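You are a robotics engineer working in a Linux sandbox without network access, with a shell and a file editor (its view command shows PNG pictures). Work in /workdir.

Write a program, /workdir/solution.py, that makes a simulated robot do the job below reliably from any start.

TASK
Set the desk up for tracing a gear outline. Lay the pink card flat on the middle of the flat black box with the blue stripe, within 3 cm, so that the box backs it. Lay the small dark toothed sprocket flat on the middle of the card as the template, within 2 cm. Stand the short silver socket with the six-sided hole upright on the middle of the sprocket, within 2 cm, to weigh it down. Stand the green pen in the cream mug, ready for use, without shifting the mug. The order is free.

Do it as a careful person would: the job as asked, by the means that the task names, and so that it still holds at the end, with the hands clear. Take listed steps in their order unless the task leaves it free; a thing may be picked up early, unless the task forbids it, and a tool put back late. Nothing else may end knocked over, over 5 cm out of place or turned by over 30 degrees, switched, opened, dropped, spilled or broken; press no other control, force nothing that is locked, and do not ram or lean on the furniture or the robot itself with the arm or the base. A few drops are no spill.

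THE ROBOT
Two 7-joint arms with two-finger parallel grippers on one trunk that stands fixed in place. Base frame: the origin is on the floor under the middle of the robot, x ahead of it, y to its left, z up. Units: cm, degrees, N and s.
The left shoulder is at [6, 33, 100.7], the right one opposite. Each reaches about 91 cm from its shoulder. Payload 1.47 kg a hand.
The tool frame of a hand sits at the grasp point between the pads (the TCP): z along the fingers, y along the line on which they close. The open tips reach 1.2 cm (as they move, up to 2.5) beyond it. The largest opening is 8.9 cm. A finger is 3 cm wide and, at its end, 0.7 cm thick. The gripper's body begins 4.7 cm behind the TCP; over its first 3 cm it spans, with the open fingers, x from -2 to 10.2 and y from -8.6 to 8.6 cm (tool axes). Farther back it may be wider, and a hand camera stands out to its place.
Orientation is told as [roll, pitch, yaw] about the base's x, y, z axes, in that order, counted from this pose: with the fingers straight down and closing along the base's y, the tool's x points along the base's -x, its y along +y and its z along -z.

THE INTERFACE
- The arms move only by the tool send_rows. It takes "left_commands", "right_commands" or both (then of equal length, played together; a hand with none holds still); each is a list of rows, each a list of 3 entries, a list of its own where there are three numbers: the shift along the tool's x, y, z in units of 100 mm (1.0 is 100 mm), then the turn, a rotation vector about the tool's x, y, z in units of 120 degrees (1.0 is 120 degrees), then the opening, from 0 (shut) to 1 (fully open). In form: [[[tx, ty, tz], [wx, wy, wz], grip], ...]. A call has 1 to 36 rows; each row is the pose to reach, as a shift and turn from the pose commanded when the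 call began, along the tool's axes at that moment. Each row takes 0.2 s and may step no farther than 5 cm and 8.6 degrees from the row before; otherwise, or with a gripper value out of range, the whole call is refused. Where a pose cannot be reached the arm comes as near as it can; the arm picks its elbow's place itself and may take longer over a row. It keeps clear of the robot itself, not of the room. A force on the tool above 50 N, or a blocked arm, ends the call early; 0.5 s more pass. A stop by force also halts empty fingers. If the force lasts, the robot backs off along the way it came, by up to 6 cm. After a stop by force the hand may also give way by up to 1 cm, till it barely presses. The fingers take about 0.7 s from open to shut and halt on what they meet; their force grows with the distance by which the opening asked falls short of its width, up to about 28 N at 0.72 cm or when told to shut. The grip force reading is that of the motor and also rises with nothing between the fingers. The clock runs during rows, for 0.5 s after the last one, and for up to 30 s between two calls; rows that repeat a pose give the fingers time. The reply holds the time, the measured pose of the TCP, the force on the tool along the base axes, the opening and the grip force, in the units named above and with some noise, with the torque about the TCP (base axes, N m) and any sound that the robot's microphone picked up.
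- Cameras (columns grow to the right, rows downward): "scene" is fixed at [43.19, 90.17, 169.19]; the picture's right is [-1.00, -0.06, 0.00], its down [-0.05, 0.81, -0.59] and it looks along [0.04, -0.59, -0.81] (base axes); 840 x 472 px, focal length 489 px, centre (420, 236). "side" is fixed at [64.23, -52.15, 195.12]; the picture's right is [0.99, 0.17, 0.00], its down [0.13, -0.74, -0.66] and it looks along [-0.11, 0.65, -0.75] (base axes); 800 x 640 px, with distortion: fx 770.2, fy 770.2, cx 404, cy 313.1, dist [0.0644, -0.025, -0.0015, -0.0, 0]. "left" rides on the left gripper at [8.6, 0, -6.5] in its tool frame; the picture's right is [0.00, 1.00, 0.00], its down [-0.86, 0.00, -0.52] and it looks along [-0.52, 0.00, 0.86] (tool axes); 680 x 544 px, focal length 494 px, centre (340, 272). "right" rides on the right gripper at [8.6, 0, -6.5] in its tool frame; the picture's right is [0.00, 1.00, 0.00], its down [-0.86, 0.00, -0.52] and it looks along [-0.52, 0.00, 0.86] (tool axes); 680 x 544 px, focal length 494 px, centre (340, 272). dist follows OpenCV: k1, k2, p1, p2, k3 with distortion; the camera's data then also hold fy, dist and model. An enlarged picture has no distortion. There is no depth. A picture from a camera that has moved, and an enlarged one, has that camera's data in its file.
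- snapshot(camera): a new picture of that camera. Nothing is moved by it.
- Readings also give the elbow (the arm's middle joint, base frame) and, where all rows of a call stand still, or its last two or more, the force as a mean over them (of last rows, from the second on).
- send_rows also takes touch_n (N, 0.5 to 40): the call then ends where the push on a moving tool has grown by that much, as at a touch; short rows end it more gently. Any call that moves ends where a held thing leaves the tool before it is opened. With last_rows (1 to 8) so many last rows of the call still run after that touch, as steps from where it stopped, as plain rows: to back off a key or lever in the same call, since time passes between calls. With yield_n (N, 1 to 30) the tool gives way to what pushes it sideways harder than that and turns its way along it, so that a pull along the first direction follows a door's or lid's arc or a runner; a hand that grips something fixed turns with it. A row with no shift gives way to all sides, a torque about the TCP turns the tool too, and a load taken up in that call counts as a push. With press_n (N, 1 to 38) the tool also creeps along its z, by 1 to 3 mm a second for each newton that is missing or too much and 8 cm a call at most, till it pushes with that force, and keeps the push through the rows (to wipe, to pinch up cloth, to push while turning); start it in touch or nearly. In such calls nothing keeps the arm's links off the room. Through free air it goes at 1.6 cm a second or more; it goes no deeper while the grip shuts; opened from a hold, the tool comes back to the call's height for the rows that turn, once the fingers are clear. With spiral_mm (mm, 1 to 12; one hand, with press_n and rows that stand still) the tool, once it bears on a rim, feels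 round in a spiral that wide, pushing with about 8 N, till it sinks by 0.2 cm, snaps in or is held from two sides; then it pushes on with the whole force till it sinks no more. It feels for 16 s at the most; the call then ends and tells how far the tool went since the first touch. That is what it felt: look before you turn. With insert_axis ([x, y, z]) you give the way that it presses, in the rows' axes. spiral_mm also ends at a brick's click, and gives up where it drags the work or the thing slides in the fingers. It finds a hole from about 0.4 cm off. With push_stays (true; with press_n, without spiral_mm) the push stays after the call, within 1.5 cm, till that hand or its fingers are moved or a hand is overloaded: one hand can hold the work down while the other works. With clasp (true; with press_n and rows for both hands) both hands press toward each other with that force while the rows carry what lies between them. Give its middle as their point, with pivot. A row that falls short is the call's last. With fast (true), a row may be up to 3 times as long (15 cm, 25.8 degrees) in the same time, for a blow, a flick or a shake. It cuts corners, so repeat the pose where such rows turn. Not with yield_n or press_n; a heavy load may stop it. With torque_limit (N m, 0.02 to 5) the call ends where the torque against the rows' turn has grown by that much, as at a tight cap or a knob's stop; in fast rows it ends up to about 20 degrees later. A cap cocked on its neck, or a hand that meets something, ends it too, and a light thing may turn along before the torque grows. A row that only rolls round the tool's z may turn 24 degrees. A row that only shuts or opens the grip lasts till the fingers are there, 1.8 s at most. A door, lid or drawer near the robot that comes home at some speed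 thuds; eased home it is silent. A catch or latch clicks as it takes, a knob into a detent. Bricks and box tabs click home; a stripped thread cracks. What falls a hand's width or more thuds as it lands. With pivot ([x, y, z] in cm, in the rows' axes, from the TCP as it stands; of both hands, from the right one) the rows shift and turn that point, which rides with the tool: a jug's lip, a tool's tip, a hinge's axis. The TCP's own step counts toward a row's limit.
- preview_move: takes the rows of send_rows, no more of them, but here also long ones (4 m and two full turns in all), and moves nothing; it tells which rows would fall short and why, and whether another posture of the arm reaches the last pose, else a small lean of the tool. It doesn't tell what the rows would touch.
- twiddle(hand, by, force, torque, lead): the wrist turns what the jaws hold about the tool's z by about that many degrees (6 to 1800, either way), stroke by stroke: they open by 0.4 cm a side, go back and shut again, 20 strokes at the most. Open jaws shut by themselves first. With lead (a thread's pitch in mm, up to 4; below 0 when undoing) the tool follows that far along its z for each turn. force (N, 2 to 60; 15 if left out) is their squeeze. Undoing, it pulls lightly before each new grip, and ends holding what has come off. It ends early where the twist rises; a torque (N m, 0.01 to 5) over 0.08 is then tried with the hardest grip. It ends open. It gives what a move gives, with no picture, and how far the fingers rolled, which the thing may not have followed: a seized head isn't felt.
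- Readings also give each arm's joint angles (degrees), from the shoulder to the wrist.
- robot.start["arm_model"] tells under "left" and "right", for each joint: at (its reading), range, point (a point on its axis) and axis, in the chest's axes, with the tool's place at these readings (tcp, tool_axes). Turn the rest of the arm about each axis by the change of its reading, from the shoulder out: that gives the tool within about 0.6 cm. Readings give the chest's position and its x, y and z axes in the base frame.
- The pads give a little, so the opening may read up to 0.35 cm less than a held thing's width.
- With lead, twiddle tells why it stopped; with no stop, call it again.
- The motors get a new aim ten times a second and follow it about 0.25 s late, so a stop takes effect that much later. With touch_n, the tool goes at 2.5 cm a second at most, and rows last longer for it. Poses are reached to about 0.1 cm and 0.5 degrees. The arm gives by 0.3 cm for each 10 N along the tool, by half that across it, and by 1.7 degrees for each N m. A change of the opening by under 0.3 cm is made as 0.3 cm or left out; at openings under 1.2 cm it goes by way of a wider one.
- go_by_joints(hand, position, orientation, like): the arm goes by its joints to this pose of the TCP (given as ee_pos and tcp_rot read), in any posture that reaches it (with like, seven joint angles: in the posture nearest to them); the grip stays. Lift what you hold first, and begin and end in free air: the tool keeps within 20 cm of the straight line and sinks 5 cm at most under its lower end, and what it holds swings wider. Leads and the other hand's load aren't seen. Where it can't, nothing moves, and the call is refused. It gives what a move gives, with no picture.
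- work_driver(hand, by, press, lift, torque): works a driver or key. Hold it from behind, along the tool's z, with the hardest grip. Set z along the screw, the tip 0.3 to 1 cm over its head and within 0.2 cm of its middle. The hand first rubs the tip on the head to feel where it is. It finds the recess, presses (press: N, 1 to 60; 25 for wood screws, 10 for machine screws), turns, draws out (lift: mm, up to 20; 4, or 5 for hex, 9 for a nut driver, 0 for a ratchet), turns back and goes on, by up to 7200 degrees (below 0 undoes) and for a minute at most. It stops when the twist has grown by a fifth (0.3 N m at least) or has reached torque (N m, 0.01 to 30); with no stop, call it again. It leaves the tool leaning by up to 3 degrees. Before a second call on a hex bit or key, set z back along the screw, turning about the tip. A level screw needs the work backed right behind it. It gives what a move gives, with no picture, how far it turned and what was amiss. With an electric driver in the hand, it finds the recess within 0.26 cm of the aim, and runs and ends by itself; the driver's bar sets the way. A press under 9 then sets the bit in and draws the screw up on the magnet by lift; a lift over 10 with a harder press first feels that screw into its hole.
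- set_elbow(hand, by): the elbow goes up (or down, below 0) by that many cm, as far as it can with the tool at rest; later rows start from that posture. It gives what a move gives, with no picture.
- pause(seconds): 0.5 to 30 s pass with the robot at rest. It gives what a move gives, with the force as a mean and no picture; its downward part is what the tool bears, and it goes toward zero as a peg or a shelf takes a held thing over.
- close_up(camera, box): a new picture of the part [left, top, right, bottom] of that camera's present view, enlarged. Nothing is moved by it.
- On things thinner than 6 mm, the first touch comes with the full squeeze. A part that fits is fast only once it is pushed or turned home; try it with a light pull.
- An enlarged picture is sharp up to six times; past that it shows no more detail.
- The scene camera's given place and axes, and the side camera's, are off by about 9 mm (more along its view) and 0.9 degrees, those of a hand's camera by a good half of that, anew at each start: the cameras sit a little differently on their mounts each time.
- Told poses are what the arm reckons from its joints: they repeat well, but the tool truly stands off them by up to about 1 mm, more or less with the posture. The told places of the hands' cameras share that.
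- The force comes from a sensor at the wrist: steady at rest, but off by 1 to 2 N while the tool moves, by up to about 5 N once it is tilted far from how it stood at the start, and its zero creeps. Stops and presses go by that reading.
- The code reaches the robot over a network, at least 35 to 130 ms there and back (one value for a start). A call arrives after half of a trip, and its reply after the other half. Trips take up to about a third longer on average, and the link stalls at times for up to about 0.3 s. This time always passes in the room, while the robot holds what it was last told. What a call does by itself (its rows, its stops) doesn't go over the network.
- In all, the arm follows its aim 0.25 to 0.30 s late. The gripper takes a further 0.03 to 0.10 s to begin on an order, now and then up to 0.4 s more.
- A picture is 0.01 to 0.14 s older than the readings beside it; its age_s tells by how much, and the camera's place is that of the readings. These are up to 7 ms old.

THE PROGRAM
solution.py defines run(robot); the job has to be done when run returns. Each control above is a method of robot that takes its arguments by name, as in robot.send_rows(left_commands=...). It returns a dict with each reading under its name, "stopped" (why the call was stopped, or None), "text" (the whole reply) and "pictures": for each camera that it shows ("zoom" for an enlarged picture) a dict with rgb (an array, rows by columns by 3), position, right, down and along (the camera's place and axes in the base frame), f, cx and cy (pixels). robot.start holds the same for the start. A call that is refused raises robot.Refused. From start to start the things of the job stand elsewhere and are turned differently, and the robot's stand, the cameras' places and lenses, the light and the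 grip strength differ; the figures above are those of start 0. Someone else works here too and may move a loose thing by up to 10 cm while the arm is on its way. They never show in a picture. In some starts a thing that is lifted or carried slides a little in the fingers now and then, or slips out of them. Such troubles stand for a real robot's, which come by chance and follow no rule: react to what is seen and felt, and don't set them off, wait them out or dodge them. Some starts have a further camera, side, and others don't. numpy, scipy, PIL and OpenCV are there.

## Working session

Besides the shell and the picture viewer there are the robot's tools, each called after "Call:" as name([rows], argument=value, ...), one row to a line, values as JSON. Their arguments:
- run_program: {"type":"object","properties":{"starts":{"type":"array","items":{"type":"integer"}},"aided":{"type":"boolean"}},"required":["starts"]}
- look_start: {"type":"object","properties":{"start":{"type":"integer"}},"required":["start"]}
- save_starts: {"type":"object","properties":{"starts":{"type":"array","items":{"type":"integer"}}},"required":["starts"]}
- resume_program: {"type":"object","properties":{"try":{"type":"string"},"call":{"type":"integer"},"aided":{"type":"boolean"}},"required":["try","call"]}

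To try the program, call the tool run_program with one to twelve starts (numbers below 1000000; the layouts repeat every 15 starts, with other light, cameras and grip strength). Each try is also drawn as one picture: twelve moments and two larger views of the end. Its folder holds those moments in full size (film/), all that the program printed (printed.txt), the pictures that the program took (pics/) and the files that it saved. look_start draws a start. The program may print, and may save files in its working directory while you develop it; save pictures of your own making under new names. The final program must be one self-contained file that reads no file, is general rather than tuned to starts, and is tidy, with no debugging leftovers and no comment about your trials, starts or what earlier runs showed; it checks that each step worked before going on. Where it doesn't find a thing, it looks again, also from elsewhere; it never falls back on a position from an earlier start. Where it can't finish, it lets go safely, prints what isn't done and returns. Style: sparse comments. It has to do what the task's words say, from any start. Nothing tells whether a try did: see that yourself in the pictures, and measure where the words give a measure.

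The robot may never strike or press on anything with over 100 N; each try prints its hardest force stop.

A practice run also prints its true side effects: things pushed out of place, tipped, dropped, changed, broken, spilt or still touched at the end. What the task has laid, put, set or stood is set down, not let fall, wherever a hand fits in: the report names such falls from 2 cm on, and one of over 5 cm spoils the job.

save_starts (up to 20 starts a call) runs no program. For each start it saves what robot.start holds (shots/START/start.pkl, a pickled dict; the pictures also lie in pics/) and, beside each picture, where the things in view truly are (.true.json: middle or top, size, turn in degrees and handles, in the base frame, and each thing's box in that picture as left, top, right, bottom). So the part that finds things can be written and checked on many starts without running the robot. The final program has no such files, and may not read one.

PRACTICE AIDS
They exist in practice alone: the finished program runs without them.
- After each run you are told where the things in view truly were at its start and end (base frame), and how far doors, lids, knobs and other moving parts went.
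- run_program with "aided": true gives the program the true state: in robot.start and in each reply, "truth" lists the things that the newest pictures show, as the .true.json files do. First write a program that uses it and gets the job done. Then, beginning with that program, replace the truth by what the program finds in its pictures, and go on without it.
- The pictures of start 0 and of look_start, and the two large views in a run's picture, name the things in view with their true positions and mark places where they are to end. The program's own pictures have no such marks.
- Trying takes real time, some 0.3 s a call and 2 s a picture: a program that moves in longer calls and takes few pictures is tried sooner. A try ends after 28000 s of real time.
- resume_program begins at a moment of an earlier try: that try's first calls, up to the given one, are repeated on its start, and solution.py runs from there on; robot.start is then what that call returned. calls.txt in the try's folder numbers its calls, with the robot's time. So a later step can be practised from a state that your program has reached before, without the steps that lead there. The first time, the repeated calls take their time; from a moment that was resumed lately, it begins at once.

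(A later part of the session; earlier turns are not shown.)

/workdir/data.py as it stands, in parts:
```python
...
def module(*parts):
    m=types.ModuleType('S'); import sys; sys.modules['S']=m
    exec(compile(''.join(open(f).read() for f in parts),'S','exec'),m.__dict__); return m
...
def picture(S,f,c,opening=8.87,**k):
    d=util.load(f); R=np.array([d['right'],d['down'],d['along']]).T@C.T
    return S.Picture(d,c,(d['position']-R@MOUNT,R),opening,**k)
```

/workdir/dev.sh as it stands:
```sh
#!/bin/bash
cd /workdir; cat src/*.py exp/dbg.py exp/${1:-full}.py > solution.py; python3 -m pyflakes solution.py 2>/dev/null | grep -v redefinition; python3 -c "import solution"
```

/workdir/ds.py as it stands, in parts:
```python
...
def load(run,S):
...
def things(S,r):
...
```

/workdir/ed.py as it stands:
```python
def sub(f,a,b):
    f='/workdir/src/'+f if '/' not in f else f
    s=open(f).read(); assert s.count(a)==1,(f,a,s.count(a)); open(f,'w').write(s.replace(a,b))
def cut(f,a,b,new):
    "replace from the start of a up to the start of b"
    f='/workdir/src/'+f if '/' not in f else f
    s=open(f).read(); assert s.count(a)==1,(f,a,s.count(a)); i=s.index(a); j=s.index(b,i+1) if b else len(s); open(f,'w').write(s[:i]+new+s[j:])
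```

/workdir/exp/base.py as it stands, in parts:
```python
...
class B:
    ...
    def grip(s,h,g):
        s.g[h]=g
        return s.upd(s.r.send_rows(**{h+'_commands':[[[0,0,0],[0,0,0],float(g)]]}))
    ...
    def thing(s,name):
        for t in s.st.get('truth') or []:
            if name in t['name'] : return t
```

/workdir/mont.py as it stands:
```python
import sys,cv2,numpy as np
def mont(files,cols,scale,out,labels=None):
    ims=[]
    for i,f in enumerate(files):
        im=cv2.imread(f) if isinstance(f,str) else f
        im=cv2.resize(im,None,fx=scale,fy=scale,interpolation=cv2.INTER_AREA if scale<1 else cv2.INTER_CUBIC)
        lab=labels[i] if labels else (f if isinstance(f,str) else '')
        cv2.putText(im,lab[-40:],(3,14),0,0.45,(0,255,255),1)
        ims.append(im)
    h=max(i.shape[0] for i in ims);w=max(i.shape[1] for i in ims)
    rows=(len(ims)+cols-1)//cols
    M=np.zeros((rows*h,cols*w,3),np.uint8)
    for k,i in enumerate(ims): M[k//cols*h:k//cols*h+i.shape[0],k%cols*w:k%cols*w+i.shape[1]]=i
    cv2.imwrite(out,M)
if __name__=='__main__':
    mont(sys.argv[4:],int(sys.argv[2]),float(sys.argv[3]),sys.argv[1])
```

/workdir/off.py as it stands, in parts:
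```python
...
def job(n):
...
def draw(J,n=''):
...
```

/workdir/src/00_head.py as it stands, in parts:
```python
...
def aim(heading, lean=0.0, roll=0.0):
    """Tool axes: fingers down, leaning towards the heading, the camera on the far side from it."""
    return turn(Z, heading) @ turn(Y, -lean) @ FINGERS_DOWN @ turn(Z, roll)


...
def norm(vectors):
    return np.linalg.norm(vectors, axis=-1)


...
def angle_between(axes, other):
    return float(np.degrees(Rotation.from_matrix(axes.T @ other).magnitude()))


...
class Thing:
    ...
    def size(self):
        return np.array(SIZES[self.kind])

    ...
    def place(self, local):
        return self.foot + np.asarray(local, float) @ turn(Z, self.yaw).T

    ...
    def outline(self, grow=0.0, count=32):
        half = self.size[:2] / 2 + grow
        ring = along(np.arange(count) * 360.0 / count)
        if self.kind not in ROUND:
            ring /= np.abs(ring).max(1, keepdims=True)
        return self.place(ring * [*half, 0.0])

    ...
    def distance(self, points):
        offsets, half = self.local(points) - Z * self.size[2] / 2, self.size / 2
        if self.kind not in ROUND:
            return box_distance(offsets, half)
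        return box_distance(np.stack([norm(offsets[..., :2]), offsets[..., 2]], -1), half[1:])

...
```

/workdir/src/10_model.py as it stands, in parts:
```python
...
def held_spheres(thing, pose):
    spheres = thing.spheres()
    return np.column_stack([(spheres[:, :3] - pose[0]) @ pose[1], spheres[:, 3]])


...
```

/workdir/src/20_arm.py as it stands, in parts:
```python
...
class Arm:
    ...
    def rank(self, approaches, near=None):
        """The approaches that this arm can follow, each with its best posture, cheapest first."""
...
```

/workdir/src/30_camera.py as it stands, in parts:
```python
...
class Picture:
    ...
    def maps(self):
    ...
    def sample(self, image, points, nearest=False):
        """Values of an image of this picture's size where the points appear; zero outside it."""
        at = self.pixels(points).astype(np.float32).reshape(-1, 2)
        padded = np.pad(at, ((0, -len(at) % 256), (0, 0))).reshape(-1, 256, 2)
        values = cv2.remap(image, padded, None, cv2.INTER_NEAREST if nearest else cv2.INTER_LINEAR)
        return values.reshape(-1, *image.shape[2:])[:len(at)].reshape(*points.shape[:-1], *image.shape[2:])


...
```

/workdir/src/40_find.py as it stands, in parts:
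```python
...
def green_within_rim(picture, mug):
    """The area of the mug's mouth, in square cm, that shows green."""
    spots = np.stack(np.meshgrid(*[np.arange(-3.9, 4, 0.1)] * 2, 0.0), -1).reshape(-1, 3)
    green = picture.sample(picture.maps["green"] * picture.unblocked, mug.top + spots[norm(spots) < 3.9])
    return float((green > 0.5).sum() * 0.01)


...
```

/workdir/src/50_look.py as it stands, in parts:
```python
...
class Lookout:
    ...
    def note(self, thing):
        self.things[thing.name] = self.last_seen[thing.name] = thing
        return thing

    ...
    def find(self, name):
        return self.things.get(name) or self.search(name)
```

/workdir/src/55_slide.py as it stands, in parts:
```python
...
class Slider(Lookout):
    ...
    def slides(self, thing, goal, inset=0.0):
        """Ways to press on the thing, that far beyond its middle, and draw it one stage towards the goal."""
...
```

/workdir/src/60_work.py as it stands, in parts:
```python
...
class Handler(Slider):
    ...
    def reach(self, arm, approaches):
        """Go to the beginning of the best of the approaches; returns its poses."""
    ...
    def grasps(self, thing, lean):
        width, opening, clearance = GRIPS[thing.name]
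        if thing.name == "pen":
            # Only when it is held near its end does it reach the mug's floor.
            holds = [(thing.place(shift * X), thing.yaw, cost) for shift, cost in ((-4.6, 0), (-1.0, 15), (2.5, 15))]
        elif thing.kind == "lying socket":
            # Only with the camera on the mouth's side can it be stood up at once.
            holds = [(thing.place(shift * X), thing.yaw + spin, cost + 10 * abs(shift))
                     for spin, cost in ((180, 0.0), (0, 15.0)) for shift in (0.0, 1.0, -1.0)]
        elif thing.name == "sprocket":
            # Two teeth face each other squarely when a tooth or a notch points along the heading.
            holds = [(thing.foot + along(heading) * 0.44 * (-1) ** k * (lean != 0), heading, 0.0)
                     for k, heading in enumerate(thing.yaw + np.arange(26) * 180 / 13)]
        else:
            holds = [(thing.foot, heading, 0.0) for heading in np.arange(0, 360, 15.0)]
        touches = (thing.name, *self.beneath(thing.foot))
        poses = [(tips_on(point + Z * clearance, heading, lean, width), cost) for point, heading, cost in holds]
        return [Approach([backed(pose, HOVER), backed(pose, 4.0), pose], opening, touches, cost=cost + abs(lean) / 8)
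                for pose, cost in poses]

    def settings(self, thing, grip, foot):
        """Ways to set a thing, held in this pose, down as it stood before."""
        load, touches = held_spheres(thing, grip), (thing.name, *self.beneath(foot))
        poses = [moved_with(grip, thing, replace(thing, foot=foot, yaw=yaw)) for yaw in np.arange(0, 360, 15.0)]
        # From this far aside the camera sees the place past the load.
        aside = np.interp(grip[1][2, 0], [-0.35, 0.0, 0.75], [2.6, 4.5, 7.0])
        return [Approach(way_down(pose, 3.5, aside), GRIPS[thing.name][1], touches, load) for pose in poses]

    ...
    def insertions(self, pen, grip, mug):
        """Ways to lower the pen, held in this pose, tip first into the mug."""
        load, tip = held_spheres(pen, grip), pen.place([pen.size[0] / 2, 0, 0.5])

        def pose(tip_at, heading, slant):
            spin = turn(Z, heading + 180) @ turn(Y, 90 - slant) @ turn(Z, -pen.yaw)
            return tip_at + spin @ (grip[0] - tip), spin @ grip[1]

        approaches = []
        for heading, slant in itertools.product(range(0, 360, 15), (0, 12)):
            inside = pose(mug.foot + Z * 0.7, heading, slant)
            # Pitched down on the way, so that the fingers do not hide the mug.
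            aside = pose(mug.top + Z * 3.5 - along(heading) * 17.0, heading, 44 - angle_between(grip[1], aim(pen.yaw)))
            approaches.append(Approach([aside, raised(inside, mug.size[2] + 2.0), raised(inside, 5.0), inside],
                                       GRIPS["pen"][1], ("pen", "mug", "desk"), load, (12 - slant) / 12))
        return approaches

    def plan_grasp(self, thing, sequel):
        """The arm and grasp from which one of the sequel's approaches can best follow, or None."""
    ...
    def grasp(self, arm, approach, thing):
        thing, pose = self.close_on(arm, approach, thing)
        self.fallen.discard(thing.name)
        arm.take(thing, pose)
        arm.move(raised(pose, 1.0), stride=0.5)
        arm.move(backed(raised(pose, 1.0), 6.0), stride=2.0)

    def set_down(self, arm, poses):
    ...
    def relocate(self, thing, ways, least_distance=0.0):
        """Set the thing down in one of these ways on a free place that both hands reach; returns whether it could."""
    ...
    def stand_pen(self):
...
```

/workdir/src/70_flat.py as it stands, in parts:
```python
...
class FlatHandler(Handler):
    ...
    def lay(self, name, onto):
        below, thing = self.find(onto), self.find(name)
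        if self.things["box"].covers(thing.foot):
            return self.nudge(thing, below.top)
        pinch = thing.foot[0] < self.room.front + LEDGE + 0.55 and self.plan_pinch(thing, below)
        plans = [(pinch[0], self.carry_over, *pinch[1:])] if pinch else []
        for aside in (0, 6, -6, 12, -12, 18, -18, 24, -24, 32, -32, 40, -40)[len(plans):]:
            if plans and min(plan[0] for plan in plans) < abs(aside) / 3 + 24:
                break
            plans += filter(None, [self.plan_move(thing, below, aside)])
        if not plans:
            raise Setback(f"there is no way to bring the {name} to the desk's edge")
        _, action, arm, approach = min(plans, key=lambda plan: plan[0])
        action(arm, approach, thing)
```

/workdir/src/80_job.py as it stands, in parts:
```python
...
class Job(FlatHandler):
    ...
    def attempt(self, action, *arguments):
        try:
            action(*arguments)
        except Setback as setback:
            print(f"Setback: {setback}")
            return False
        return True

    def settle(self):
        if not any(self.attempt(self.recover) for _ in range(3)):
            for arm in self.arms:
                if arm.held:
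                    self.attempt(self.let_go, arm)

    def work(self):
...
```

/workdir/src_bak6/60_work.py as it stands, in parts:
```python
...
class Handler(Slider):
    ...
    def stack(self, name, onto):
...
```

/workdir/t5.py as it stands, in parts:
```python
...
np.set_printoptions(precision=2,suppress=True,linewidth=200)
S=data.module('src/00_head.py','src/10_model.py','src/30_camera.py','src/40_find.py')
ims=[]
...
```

```bash
cd /workdir && cat > t36.py <<'E'
import glob,pickle,numpy as np,cv2,data
from scipy import ndimage
from mont import mont
S=data.module(*sorted(glob.glob('src/*.py')))
O=pickle.load(open('mugs.pkl','rb'))
spots=np.stack(np.meshgrid(*[np.arange(-3.9,4,0.1)]*2,0.0),-1)[:,:,0]
for o in O:
    p=data.picture(S,o['f'],o['c'],desk_tone=o['tone']); m=S.Thing('mug',o['foot'],o['yaw'])
    g=p.sample(p.maps['green']*p.unblocked,m.top+spots)*(S.norm(spots)<3.9)
    o['a']=ndimage.binary_opening(g>0.5,np.ones((3,3))).sum()*0.01
    o['b']=(ndimage.uniform_filter(g,4)>0.7).sum()*0.01
    o['im']=p.sample(p.rgb,m.top+spots*1.4)[:,:,::-1].copy()
for k in 'ab':
    print(k,'empty max',np.sort([o[k] for o in O if o['g']<1.5])[-8:],'pen min',np.sort([o[k] for o in O if o['g']>1.5])[:8])
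O.sort(key=lambda o:o['g']); i=sum(o['g']<1.5 for o in O); sel=O[i-12:i+12]
mont([cv2.convertScaleAbs(o['im'],alpha=1.6) for o in sel],6,2.5,'/tmp/m.png',['%.2f %.2f %s'%(o['g'],o['a'],o['f'].split('start')[1][:4]) for o in sel])
E
python3 t36.py
```

```text
a empty max [0.   0.   0.   0.   0.   0.   0.   0.75] pen min [1.76 1.85 1.86 1.93 2.01 2.01 2.02 2.09]
b empty max [0.  0.  0.  0.  0.  0.  0.  0.5] pen min [1.26 1.26 1.33 1.34 1.41 1.46 1.49 1.56]
```

View /tmp/m.png

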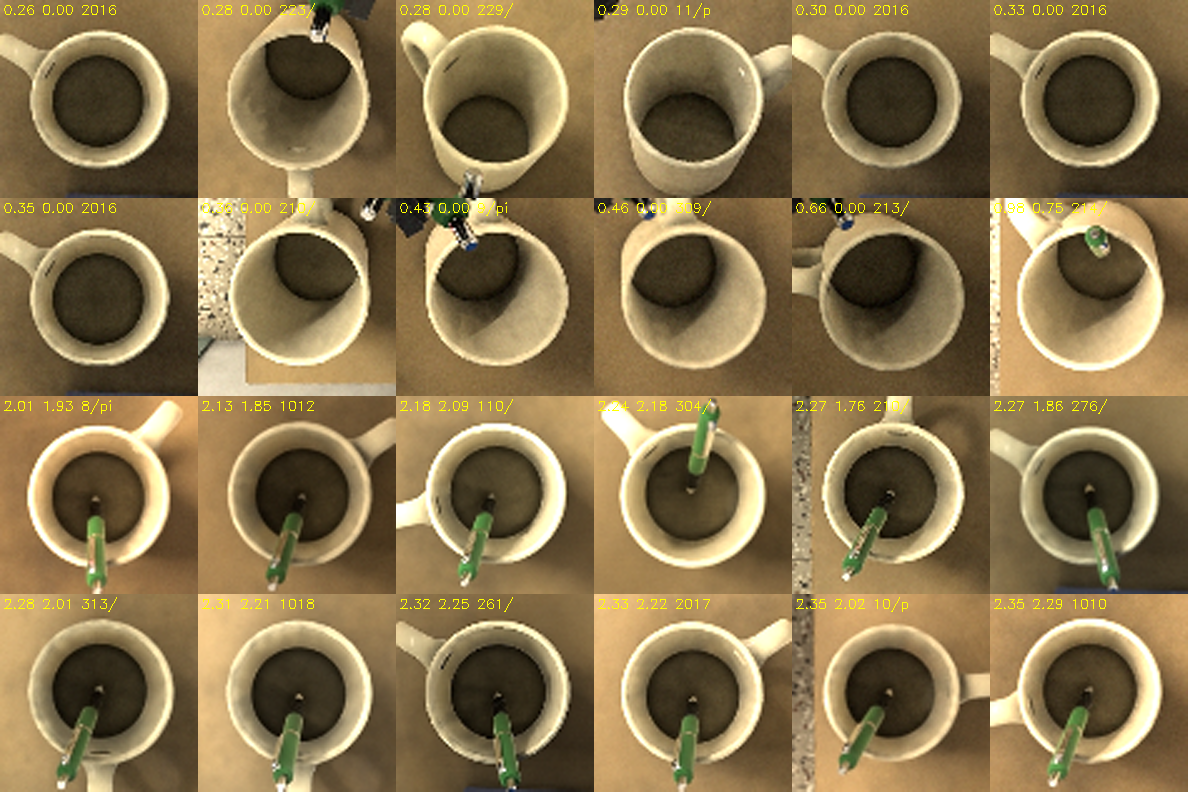

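```bash
cd /workdir && cp -r src src_bak10 && python3 - <<'E'
from ed import sub
sub('src/40_find.py','''    """The area of the mug's mouth, in square cm, that shows green."""
    spots = np.stack(np.meshgrid(*[np.arange(-3.9, 4, 0.1)] * 2, 0.0), -1).reshape(-1, 3)
    green = picture.sample(picture.maps["green"] * picture.unblocked, mug.top + spots[norm(spots) < 3.9])
    return float((green > 0.5).sum() * 0.01)
''','''    """The area of the mug's mouth, in square cm, that shows solid green; specks are the camera's grain."""
    spots = np.stack(np.meshgrid(*[np.arange(-3.9, 4, 0.1)] * 2, 0.0), -1)[:, :, 0]
    green = picture.sample(picture.maps["green"] * picture.unblocked, mug.top + spots) > 0.5
    return float(ndimage.binary_opening(green & (norm(spots) < 3.9), np.ones((3, 3))).sum() * 0.01)
''')
E
cat src/*.py > solution.py; python3 -c "import solution"; sed -n 20,110p runs/043_start2010/calls.txt | awk '{printf "%s:%s:%s ", $1,$2,substr($4,1,4)}'; echo; python3 mont.py /tmp/m.png 4 0.5 $(ls runs/043_start2010/pics/*_left.png runs/043_start2010/pics/*_right.png | sort | sed -n 11,30p)
```

```text
20:34.5:prev 21:36.4:send 22:39.5:send 23:40.8:send 24:51.0:go_b 25:51.1:prev 26:52.0:send 27:52.2:snap 28:53.6:send 29:53.7:snap 30:55.1:paus 31:55.2:snap 32:56.6:paus 33:56.8:snap 34:59.5:go_b 35:59.7:prev 36:61.3:send 37:61.5:snap 38:62.9:send 39:63.0:snap 40:64.3:send 41:66.7:send 42:67.6:send 43:68.8:send 44:69.9:send 45:71.0:send 46:72.2:send 47:75.4:go_b 48:77.5:go_b 49:79.0:go_b 50:79.9:send 51:81.0:send 52:82.6:send 53:82.7:prev 54:84.4:send 55:86.8:go_b 56:89.1:send 57:89.2:snap 58:90.6:go_b 59:90.7:snap 60:106.5:go_b 61:106.7:prev 62:107.9:send 63:108.1:snap 64:109.9:send 65:111.7:send 66:111.8:snap 67:119.3:send 68:120.4:send 69:121.9:send 70:122.2:snap 71:123.5:paus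 72:123.6:snap 73:131.4:go_b 74:131.5:prev 75:131.6:snap 76:133.2:send 77:135.0:send 78:135.2:snap 79:138.3:send 80:139.4:send 81:140.8:send 82:141.0:snap 83:143.5:go_b 84:144.8:go_b 85:146.3:go_b 86:146.5:prev 87:150.2:send 88:151.4:send 89:152.5:send 90:154.8:send 91:156.5:go_b 92:157.9:go_b 93:159.3:go_b 94:160.5:go_b 95:160.6:prev 96:160.8:snap 97:162.8:send 98:164.9:send 99:167.7:send 100:172.8:send 101:175.0:send 102:176.9:send 103:177.1:snap 104:178.4:paus 105:178.5:snap 106:182.5:go_b 107:184.9:go_b 108:185.0:prev 109:186.9:send 110:187.8:send 
```

View /tmp/m.png

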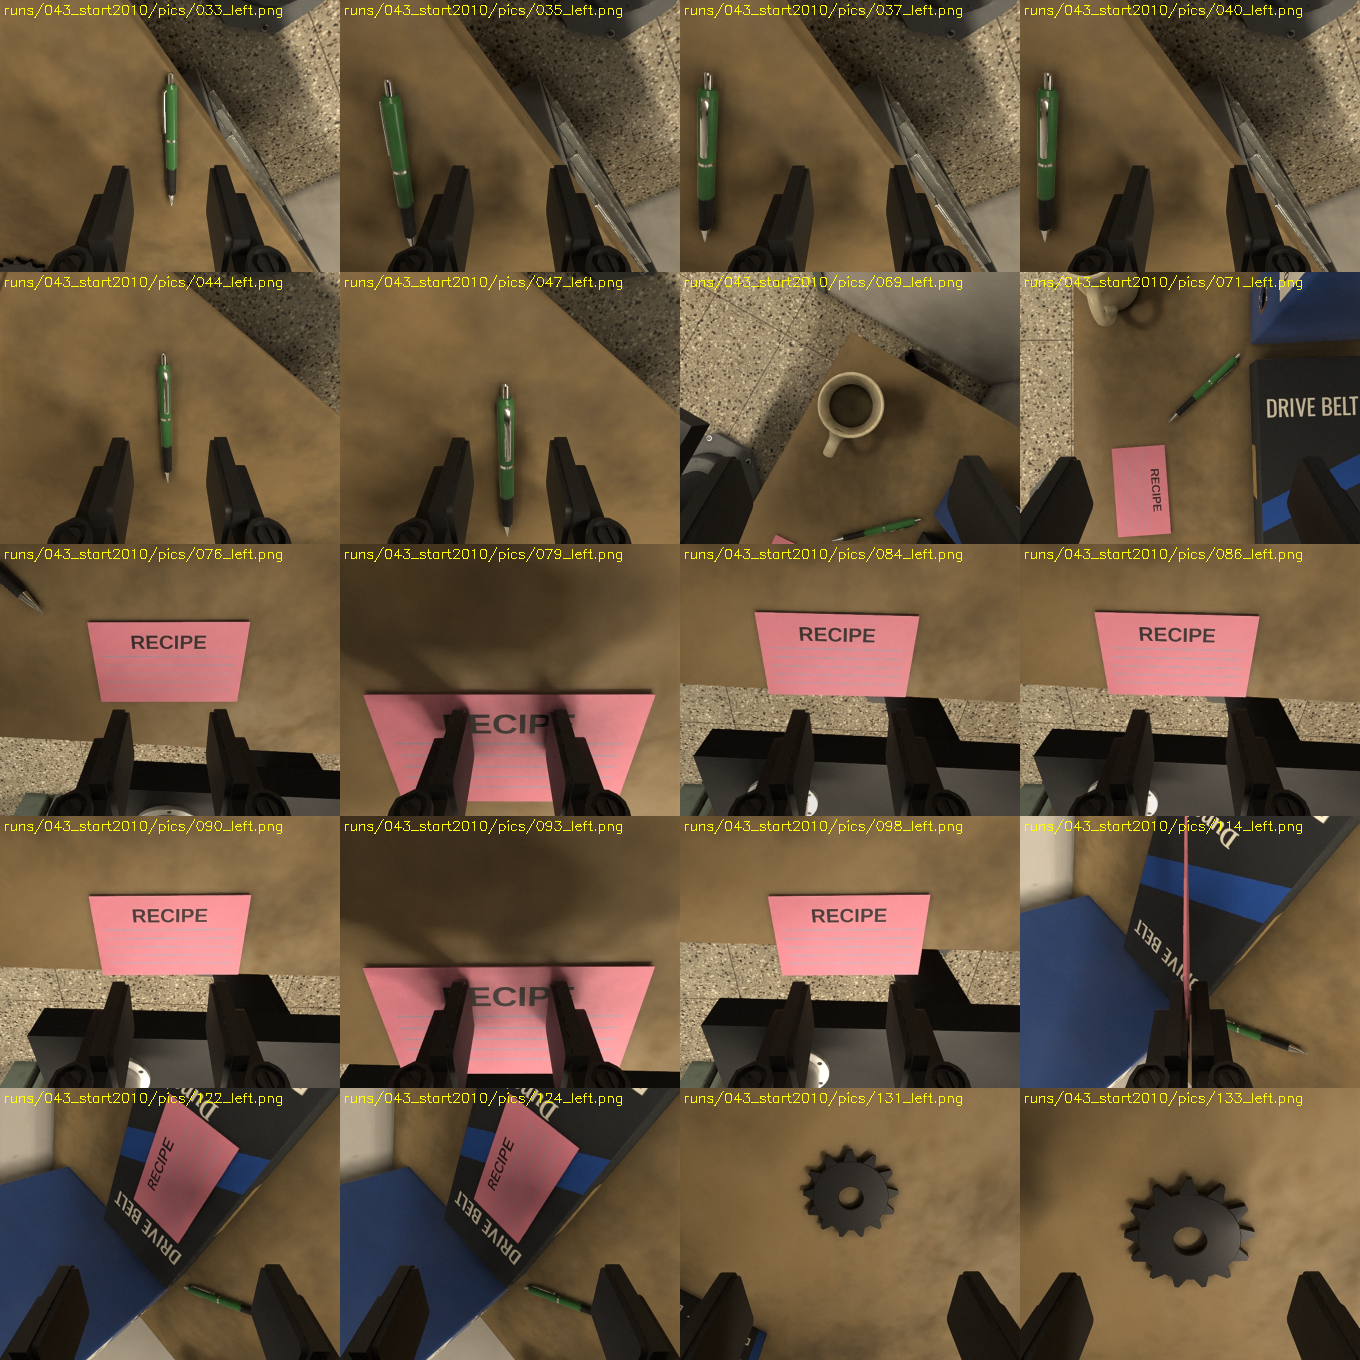

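```bash
cd /workdir && cat > t37.py <<'E'
"""how a pen lying at random places would be handled"""
import sys,numpy as np,time
from collections import Counter
import off
S=off.S
class Done(Exception): pass
def trial(n,seed):
    J,R=off.job(n); rng=np.random.default_rng(seed*100+n); r=J.room
    pen,mug=J.things.pop('pen'),J.things['mug']
    while True:
        t=rng.random(); f=pen.foot*(1-t)+mug.foot*t+np.array([*rng.normal(0,9,2),0]); p=S.Thing('pen',f,rng.uniform(0,360))
        o=p.outline()
        if o[:,0].min()>r.front+0.5 and r.distance(o+S.Z*.5,('desk',)).min()>0.1: break
    J.note(p); how=[]
    def g(arm,ap,th): raise Done('grasp')
    def s(*a): raise Done('slide')
    J.grasp=g; J.slide=s
    sa=J.set_aside
    def sa2(t): how.append('aside'); return sa(t)
    J.set_aside=sa2
    try: J.stand_pen()
    except Done as e: how.append(str(e))
    except S.Setback as e: how.append('FAIL')
    return ' '.join(how),p
if __name__=='__main__':
    from multiprocessing import Pool
    A=[(n,s) for n in range(15) for s in range(int(sys.argv[1]))]
    with Pool(2) as P: O=P.starmap(trial,A,1)
    print(Counter(o[0] for o in O))
    for a,o in zip(A,O):
        if 'FAIL' in o[0] or 'slide' in o[0]: print(a,o[0],o[1].foot,round(o[1].yaw))
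E
time OMP_NUM_THREADS=1 OPENBLAS_NUM_THREADS=1 timeout 570 python3 t37.py 10
```

```text
Counter({'grasp': 122, 'aside grasp': 17, 'aside FAIL': 9, 'aside slide': 2})
(0, 1) aside FAIL [50.4 69.2 81.9] 328
(1, 3) aside FAIL [43.5 33.4 81.9] 65
(1, 4) aside FAIL [36.2 26.2 81.9] 308
(1, 5) aside FAIL [41.7 35.9 81.9] 298
(3, 5) aside FAIL [78.3 46.7 81.9] 231
(6, 9) aside slide [45.8  7.6 81.9] 78
(7, 5) aside FAIL [ 72.7 -39.3  81.9] 63
(7, 7) aside FAIL [ 56.2 -12.8  81.9] 140
(8, 1) aside FAIL [57.6 62.7 82.1] 126
(13, 4) aside FAIL [51.1 49.6 81.9] 74
(13, 6) aside slide [40.6 40.4 81.9] 169
real	0m38.255s
user	1m14.839s
sys	0m0.669s
```

```bash
cd /workdir && python3 - <<'E'
from ed import sub
sub('src/60_work.py','''            # Only when it is held near its end does it reach the mug's floor.
            holds = [(thing.place(shift * X), thing.yaw, cost) for shift, cost in ((-4.6, 0), (-1.0, 15), (2.5, 15))]
''','''            # Only the first hold, near the pen's end, brings it to the mug's floor; the others serve to set it aside.
            holds = [(thing.place(shift * X), thing.yaw + spin, 15.0 * ((spin, shift) != (0, -4.6)))
                     for spin in (0, 180) for shift in (-4.6, -1.0, 2.5)]
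''')
sub('src/60_work.py','''        load, tip = held_spheres(pen, grip), pen.place([pen.size[0] / 2, 0, 0.5])
''','''        load, tip = held_spheres(pen, grip), pen.place([pen.size[0] / 2, 0, 0.5])
        lean = angle_between(grip[1], aim(pen.yaw))
        if lean > 90:
            return []
''')
sub('src/60_work.py','heading, 44 - angle_between(grip[1], aim(pen.yaw)))','heading, 44 - lean)')
E
time OMP_NUM_THREADS=1 OPENBLAS_NUM_THREADS=1 timeout 570 python3 t37.py 10
```

```text
Counter({'grasp': 122, 'aside grasp': 21, 'aside FAIL': 6, 'aside slide': 1})
(0, 1) aside FAIL [50.4 69.2 81.9] 328
(1, 5) aside FAIL [41.7 35.9 81.9] 298
(3, 5) aside FAIL [78.3 46.7 81.9] 231
(6, 9) aside slide [45.8  7.6 81.9] 78
(7, 5) aside FAIL [ 72.7 -39.3  81.9] 63
(7, 7) aside FAIL [ 56.2 -12.8  81.9] 140
(13, 4) aside FAIL [51.1 49.6 81.9] 74
real	0m42.621s
user	1m23.552s
sys	0m0.549s
```

```bash
cd /workdir && cat > t38.py <<'E'
import off,cv2,numpy as np
from mont import mont
S=off.S
L=[(0,[50.4,69.2],328),(1,[41.7,35.9],298),(3,[78.3,46.7],231),(7,[72.7,-39.3],63),(7,[56.2,-12.8],140),(13,[51.1,49.6],74)]
I=[]
for n,f,y in L:
    J,R=off.job(n); p=J.note(S.Thing('pen',np.array([*f,J.room.level]),y)); I.append(off.draw(J,n))
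    print(n,'gap',J.room.distance(p.outline()+S.Z*.5,('desk','pen')).min().round(1),[len(a.rank(J.grasps(p,l))) for a in J.arms for l in (0,10,20)], [len(a.rank(J.slides(p,p.place(d*S.X)))) for a in J.arms for d in (7,-7)])
mont(I,3,1,'/tmp/m.png')
E
python3 t38.py
```

```text
0 gap 1.1 [0, 0, 0, 0, 0, 0] [0, 0, 0, 0]
1 gap 1.5 [0, 0, 0, 0, 0, 0] [0, 0, 0, 0]
3 gap 0.9 [0, 0, 0, 0, 0, 0] [0, 0, 0, 0]
7 gap 0.8 [0, 0, 0, 0, 0, 0] [0, 0, 0, 0]
7 gap 0.2 [0, 0, 0, 0, 0, 0] [0, 0, 0, 0]
13 gap 1.3 [0, 0, 0, 0, 0, 0] [0, 0, 0, 0]
```

View /tmp/m.png

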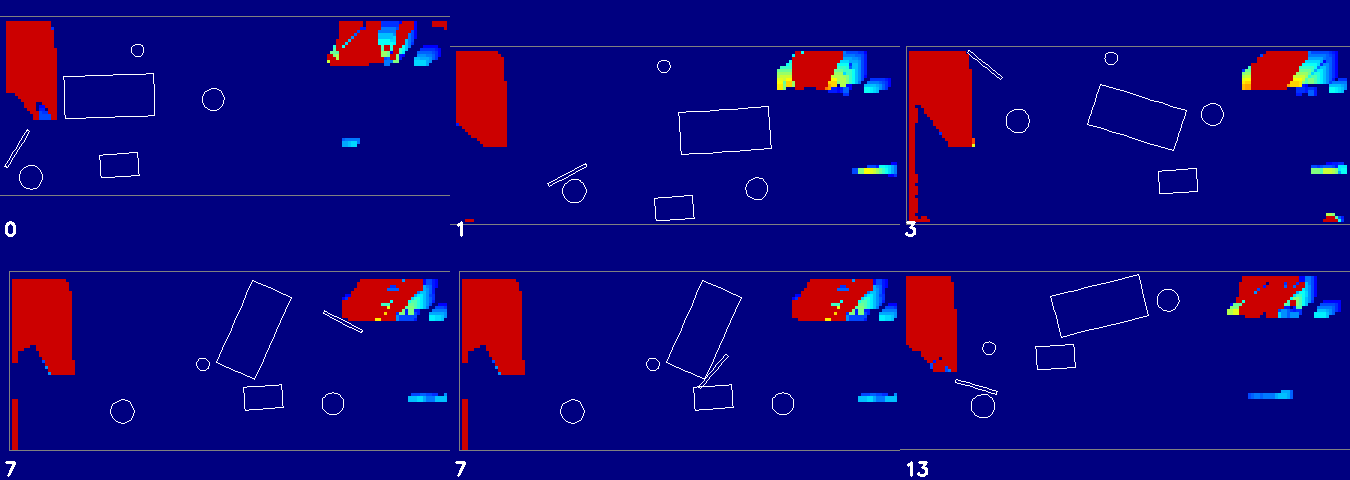

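```bash
cd /workdir && cat > exp/rev.py <<'E'
@guarded
def run(robot):
    J=Job(robot)
    k=int(abs(robot.start['left_ee_pos'][0])*100)%2+1
    print('survey',k,J.attempt(J.advance,'survey',k),sorted(J.things))
    full=J.grasps
    for i in (3,4,5):
        J.grasps=lambda t,l: full(t,l)[i:i+1]
        ok=J.attempt(lambda: print('relocated',i,J.relocate(J.find('pen'),J.settings,6.0)))
        if not ok: J.settle()
    J.grasps=full
    def obstruct(name):
        t=J.find(name); foot=J.things['box'].top
        plan=J.plan_grasp(t,lambda g:J.settings(t,g,foot))
        print('onto box',name,bool(plan))
        if plan:
            J.grasp(*plan,t); J.set_down(plan[0],J.reach(plan[0],J.settings(*plan[0].held,foot)))
    if not J.attempt(obstruct,'socket' if k==1 else 'pen'): J.settle()
    print('undone',J.work())
E
./dev.sh rev
```

```text
(no output)
```

Call:
run_program(starts=[315,318,320,322,324,329], aided=true)

```text
start 315: the program ran to its end; ended at 438 s after 310 calls; force stops 0; side effects: none; picture: runs/044_start315/film.png
truly, at the start (base frame, cm): index card middle [44.9, 35.1, 82.1], turned -86.0 degrees; drive belt box middle [67.9, 38.4, 84.0], turned 1.0 degrees; thirteen-tooth sprocket middle [66.8, 3.9, 82.3], turned -155.0 degrees; socket middle [83.3, 29.1, 83.8], turned 174.0 degrees; pen middle [39.1, -1.5, 82.5], turned 55.0 degrees; mug middle [41.1, 62.9, 86.7], turned -86.0 degrees
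truly, at the end (base frame, cm): index card middle [67.5, 38.2, 86.1], turned -86.0 degrees; drive belt box middle [67.9, 38.4, 84.0], turned 1.0 degrees; thirteen-tooth sprocket middle [66.9, 37.6, 86.5], turned -107.0 degrees; socket middle [66.9, 37.7, 88.6], turned 159.0 degrees; pen middle [39.7, 66.6, 89.4], turned -64.0 degrees; mug middle [41.1, 62.9, 86.7], turned -86.0 degrees
truly, parts that move: key cabinet door turns from 0 (shut) to 105 (open) degrees: 0 at the start, 0 to 0 on the way, 0 at the end; heater thermostat turns from 0 (shut) to 120 (open) degrees: 0 at the start, 0 to 0 on the way, 0 at the end; heater fan turns from 0 (shut) to 360 (open) degrees: 0 at the start, 0 to 0 on the way, 0 at the end
survey 2 True ['box', 'card', 'mug', 'pen', 'socket', 'sprocket']
Setback: the pen slipped
relocated 4 True
relocated 5 True
onto box pen True
Setback: the pen is no longer where it was
Setback: the pen slipped
Setback: the sprocket's shift was stopped: stopped in row 4 (left hand): the held thing left the tool; the commanded pose is now the measured one
undone []

start 318: the program ran to its end; ended at 473 s after 315 calls; force stops 0; side effects: none; picture: runs/044_start318/film.png
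truly, at the start (base frame, cm): index card middle [39.5, -17.6, 82.1], turned -86.0 degrees; drive belt box middle [60.7, -3.9, 84.0], turned -17.0 degrees; thirteen-tooth sprocket middle [61.6, -28.9, 82.3], turned 37.0 degrees; socket middle [80.4, 4.6, 83.8], turned -49.0 degrees; pen middle [33.9, -2.1, 82.5], turned -125.0 degrees; mug middle [57.9, 35.6, 86.7], turned -173.0 degrees
truly, at the end (base frame, cm): index card middle [60.7, -3.3, 86.1], turned -98.0 degrees; drive belt box middle [60.7, -3.9, 84.0], turned -17.0 degrees; thirteen-tooth sprocket middle [60.0, -3.1, 86.5], turned 20.0 degrees; socket middle [59.9, -3.2, 88.6], turned 51.0 degrees; pen middle [59.6, 36.7, 88.4], turned -94.0 degrees; mug middle [57.9, 35.6, 86.7], turned -173.0 degrees
truly, parts that move: key cabinet door turns from 0 (shut) to 105 (open) degrees: 0 at the start, 0 to 0 on the way, 0 at the end; radio volume knob turns from 0 (shut) to 270 (open) degrees: 0 at the start, 0 to 0 on the way, 0 at the end; radio tuning knob turns from 0 (shut) to 270 (open) degrees: 0 at the start, 0 to 0 on the way, 0 at the end
survey 1 True ['box', 'card', 'mug', 'pen', 'socket', 'sprocket']
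relocated 3 True
relocated 4 True
relocated 5 True
onto box socket True
undone []

start 320: the program ran to its end; ended at 433 s after 279 calls; force stops 0; side effects: none; picture: runs/044_start320/film.png
truly, at the start (base frame, cm): index card middle [55.2, 21.5, 82.1], turned -86.0 degrees; drive belt box middle [49.6, 4.4, 84.0], turned 83.0 degrees; thirteen-tooth sprocket middle [47.8, -34.0, 82.3], turned 86.0 degrees; socket middle [57.4, 33.4, 83.8], turned 121.0 degrees; pen middle [46.9, -13.1, 82.5], turned -132.0 degrees; mug middle [54.9, 45.9, 86.7], turned 167.0 degrees
truly, at the end (base frame, cm): index card middle [49.5, 3.6, 86.1], turned -8.0 degrees; drive belt box middle [49.6, 4.4, 84.0], turned 83.0 degrees; thirteen-tooth sprocket middle [49.4, 3.3, 86.5], turned 177.0 degrees; socket middle [49.5, 3.6, 88.6], turned 92.0 degrees; pen middle [56.3, 47.8, 89.5], turned -85.0 degrees; mug middle [54.9, 45.9, 86.7], turned 167.0 degrees
truly, parts that move: key cabinet door turns from 0 (shut) to 105 (open) degrees: 0 at the start, 0 to 0 on the way, 0 at the end; radio volume knob turns from 0 (shut) to 270 (open) degrees: 0 at the start, 0 to 0 on the way, 0 at the end; radio tuning knob turns from 0 (shut) to 270 (open) degrees: 0 at the start, 0 to 0 on the way, 0 at the end
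survey 2 True ['box', 'card', 'mug', 'pen', 'socket', 'sprocket']
relocated 3 True
relocated 4 True
relocated 5 True
onto box pen True
undone []

start 322: the program ran to its end; ended at 423 s after 269 calls; force stops 0; side effects: none; picture: runs/044_start322/film.png
truly, at the start (base frame, cm): index card middle [47.6, -12.8, 82.1], turned -86.0 degrees; drive belt box middle [70.1, -9.6, 84.0], turned -114.0 degrees; thirteen-tooth sprocket middle [45.4, -36.0, 82.3], turned 95.0 degrees; socket middle [58.6, 7.4, 83.8], turned -112.0 degrees; pen middle [56.4, -33.5, 82.5], turned 92.0 degrees; mug middle [44.4, 33.2, 86.7], turned -35.0 degrees
truly, at the end (base frame, cm): index card middle [70.5, -9.6, 86.1], turned -25.0 degrees; drive belt box middle [70.1, -9.6, 84.0], turned -114.0 degrees; thirteen-tooth sprocket middle [70.9, -8.8, 86.5], turned 153.0 degrees; socket middle [70.7, -9.0, 88.6], turned -156.0 degrees; pen middle [42.4, 36.6, 89.4], turned -76.0 degrees; mug middle [44.4, 33.2, 86.7], turned -35.0 degrees
truly, parts that move: key cabinet door turns from 0 (shut) to 105 (open) degrees: 0 at the start, 0 to 0 on the way, 0 at the end; radio volume knob turns from 0 (shut) to 270 (open) degrees: 0 at the start, 0 to 0 on the way, 0 at the end; radio tuning knob turns from 0 (shut) to 270 (open) degrees: 0 at the start, 0 to 0 on the way, 0 at the end
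survey 2 True ['box', 'card', 'mug', 'pen', 'socket', 'sprocket']
Setback: the pen slipped
Setback: the pen is no longer where it was
relocated 5 True
onto box pen True
undone []

start 324: the program ran to its end; ended at 475 s after 300 calls; force stops 0; side effects: none; picture: runs/044_start324/film.png
truly, at the start (base frame, cm): index card middle [33.9, 32.2, 82.1], turned -86.0 degrees; drive belt box middle [69.1, 2.2, 84.0], turned 60.0 degrees; thirteen-tooth sprocket middle [82.6, -18.5, 82.3], turned -48.0 degrees; socket middle [76.2, 36.3, 83.8], turned -26.0 degrees; pen middle [42.6, -3.4, 82.5], turned 50.0 degrees; mug middle [59.2, 33.1, 86.7], turned -97.0 degrees
truly, at the end (base frame, cm): index card middle [68.7, 1.9, 86.1], turned -30.0 degrees; drive belt box middle [69.1, 2.2, 84.0], turned 60.0 degrees; thirteen-tooth sprocket middle [68.2, 1.6, 86.5], turned -21.0 degrees; socket middle [68.2, 1.5, 88.6], turned -70.0 degrees; pen middle [60.5, 36.8, 89.4], turned -121.0 degrees; mug middle [59.2, 33.1, 86.7], turned -97.0 degrees
truly, parts that move: key cabinet door turns from 0 (shut) to 105 (open) degrees: 0 at the start, 0 to 0 on the way, 0 at the end; radio volume knob turns from 0 (shut) to 270 (open) degrees: 0 at the start, 0 to 0 on the way, 0 at the end; radio tuning knob turns from 0 (shut) to 270 (open) degrees: 0 at the start, 0 to 0 on the way, 0 at the end
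survey 2 True ['box', 'card', 'mug', 'pen', 'socket', 'sprocket']
relocated 3 True
relocated 4 True
relocated 5 True
onto box pen True
undone []

start 329: the program ran to its end; ended at 496 s after 330 calls; force stops 0; side effects: none; picture: runs/044_start329/film.png
truly, at the start (base frame, cm): index card middle [28.5, 7.0, 82.1], turned -86.0 degrees; drive belt box middle [71.9, -2.3, 84.0], turned 175.0 degrees; thirteen-tooth sprocket middle [39.3, -37.5, 82.3], turned 140.0 degrees; socket middle [48.0, 16.4, 83.8], turned -149.0 degrees; pen middle [50.5, -6.3, 82.5], turned -122.0 degrees; mug middle [42.4, 28.8, 86.7], turned 72.0 degrees
truly, at the end (base frame, cm): index card middle [71.3, -2.5, 86.1], turned -96.0 degrees; drive belt box middle [71.9, -2.3, 84.0], turned 175.0 degrees; thirteen-tooth sprocket middle [71.1, -2.8, 86.5], turned -155.0 degrees; socket middle [71.1, -3.0, 88.6], turned 165.0 degrees; pen middle [40.5, 29.0, 89.5], turned -54.0 degrees; mug middle [42.4, 28.8, 86.7], turned 72.0 degrees
truly, parts that move: key cabinet door turns from 0 (shut) to 105 (open) degrees: 0 at the start, 0 to 0 on the way, 0 at the end; radio volume knob turns from 0 (shut) to 270 (open) degrees: 0 at the start, 0 to 0 on the way, 0 at the end; radio tuning knob turns from 0 (shut) to 270 (open) degrees: 0 at the start, 0 to 0 on the way, 0 at the end
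survey 1 True ['box', 'card', 'mug', 'pen', 'socket', 'sprocket']
relocated 3 True
relocated 4 True
relocated 5 True
onto box socket True
Setback: the pen slipped
undone []
```

```bash
cd /workdir && for s in 315 322 329; do echo == $s; grep -B4 -m2 "left the tool" runs/044_start$s/log.txt | cut -c1-200; done; grep -h "^green" runs/044_*/log.txt | tr '\n' ' '; python3 - <<'E'
from ed import sub
sub('src/70_flat.py','''        action(arm, approach, thing)
''','''        action(arm, approach, thing)

''') if not open('src/70_flat.py').read().endswith('\n\n') else None
E
cat src/*.py > solution.py; awk 'length>120' solution.py; python3 unused.py; python3 -c "import solution"; grep -n -B3 "^# -----" solution.py | grep -v "^--" | cut -c1-60 | tail -12; cp -r src src_bak11
```

```text
== 315
<< grasp 0.4s 
43 t72.9 go_by left 0 {} [45.03, -5.62, 88.02] [0.0, 0.0, -150.2] F [0.1, -0.2, -0.1] op 1.2 24.1 q [6, 27, 44, 105, -22, 57, 89]  
44 preview ok
>> set_down
45 t74.3 send_ left 4 {} [48.94, -3.31, 87.98] [-0.1, -0.1, -150.1] F [0.0, 0.0, -0.2] op 0.0 19.1 q [4, 29, 42, 101, -22, 59, 85] STOP stopped in row 4 (left hand): the held thing left the tool; the 
--
124 t169.2 send_ left 2 {} [48.09, 4.36, 84.56] [0.0, 0.1, 45.1] F [0.1, 0.4, 0.0] op 1.0 24.3 q [16, 17, 20, 118, -8, 46, -95]  
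125 t170.2 send_ left 2 {} [48.04, 4.41, 85.61] [0.0, 0.1, 45.1] F [0.2, 0.2, 0.2] op 1.0 24.1 q [16, 16, 20, 117, -7, 48, -96]  
126 t171.4 send_ left 3 {} [48.03, 4.46, 91.5] [0.1, 0.1, 45.1] F [-0.1, 0.3, 0.1] op 0.96 1.7 q [15, 11, 21, 113, -4, 57, -98]  
<< grasp 0.3s 
127 t172.6 go_by left 0 {} [48.06, 4.44, 91.52] [0.0, 0.1, 45.1] F [0.1, 0.3, 0.4] op 0.0 18.8 q [15, 11, 21, 113, -4, 57, -98] STOP stopped (left hand): the held thing left the tool; the commanded po
== 322
40 t72.5 send_ right 10 {'touch_n': 2.5} [56.34, -38.03, 84.43] [0.0, 0.0, -88.4] F [0.4, 0.0, 0.2] op 3.6 0.3 q [-15, 16, 9, 118, -4, 46, -95] STOP stopped in row 10 (right hand): the force on the to
41 t73.3 send_ right 1 {} [56.38, -37.92, 84.52] [0.0, 0.0, -88.4] F [-0.1, -0.1, -0.4] op 3.6 0.0 q [-14, 16, 9, 118, -4, 46, -95]  
42 t74.6 send_ right 1 {} [56.39, -37.92, 84.52] [0.0, 0.0, -88.4] F [-0.1, -0.1, -0.4] op 1.19 28.0 q [-14, 16, 9, 118, -4, 46, -95]  
43 t75.6 send_ right 2 {} [56.39, -37.92, 84.52] [0.0, 0.0, -88.4] F [0.0, 0.0, -0.3] op 1.19 27.8 q [-14, 16, 9, 118, -4, 46, -95]  
44 t77.0 send_ right 2 {} [56.38, -37.95, 85.57] [0.0, 0.0, -88.4] F [0.0, -0.1, -0.5] op 0.0 22.7 q [-15, 15, 9, 118, -3, 48, -95] STOP stopped in row 2 (right hand): the held thing left the tool; th
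!! grasp the pen slipped
!! relocate the pen slipped
>> recover
>> note_slip
45 t77.6 send_ right 1 {} [56.38, -37.95, 85.56] [0.0, 0.0, -88.4] F [0.1, -0.3, -0.4] op 0.0 22.8 q [-15, 15, 9, 118, -3, 48, -95] STOP stopped in row 1 (right hand): the held thing left the tool; th
== 329
123 t181.6 send_ right 1 {} [49.42, 3.42, 84.55] [0.0, -0.1, -150.0] F [-0.2, 0.1, -0.1] op 3.55 0.0 q [26, 27, 16, 103, -9, 52, 16]  
124 t182.7 send_ right 1 {} [49.42, 3.43, 84.55] [0.0, -0.1, -150.0] F [0.0, 0.2, -0.1] op 1.22 25.7 q [26, 27, 16, 103, -9, 52, 16]  
125 t183.7 send_ right 2 {} [49.42, 3.43, 84.55] [0.0, -0.1, -150.0] F [0.0, 0.5, 0.0] op 1.22 26.2 q [26, 27, 16, 103, -9, 52, 16]  
126 t184.7 send_ right 2 {} [49.41, 3.39, 85.58] [0.0, -0.1, -149.9] F [0.0, 0.1, -0.4] op 1.22 25.9 q [26, 26, 16, 102, -9, 53, 16]  
127 t185.9 send_ right 3 {} [49.32, 3.42, 91.54] [0.0, -0.1, -149.9] F [0.0, -0.1, -0.6] op 0.0 21.0 q [25, 22, 17, 98, -7, 61, 15] STOP stopped in row 3 (right hand): the held thing left the tool; th
green 0.0 green 0.0 green 2.84 green 1.73 green 5.46 green 5.38 green 3.5 green 2.71 green 3.67 green 2.48 green 2.87 green 2.2 green 0.0 green 2.6 green 1.5 undefined set()
1411-        return self.watch(arm, thing.name)
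1412-
1413-
1414:# -----------------------------------------------------
1654-        self.room.pen_in_mug = bool(mug) and green_with
1655-
1656-
1657:# -----------------------------------------------------
1814-        _, action, arm, approach = min(plans, key=lambd
1815-        action(arm, approach, thing)
1816-
1817:# -----------------------------------------------------
```

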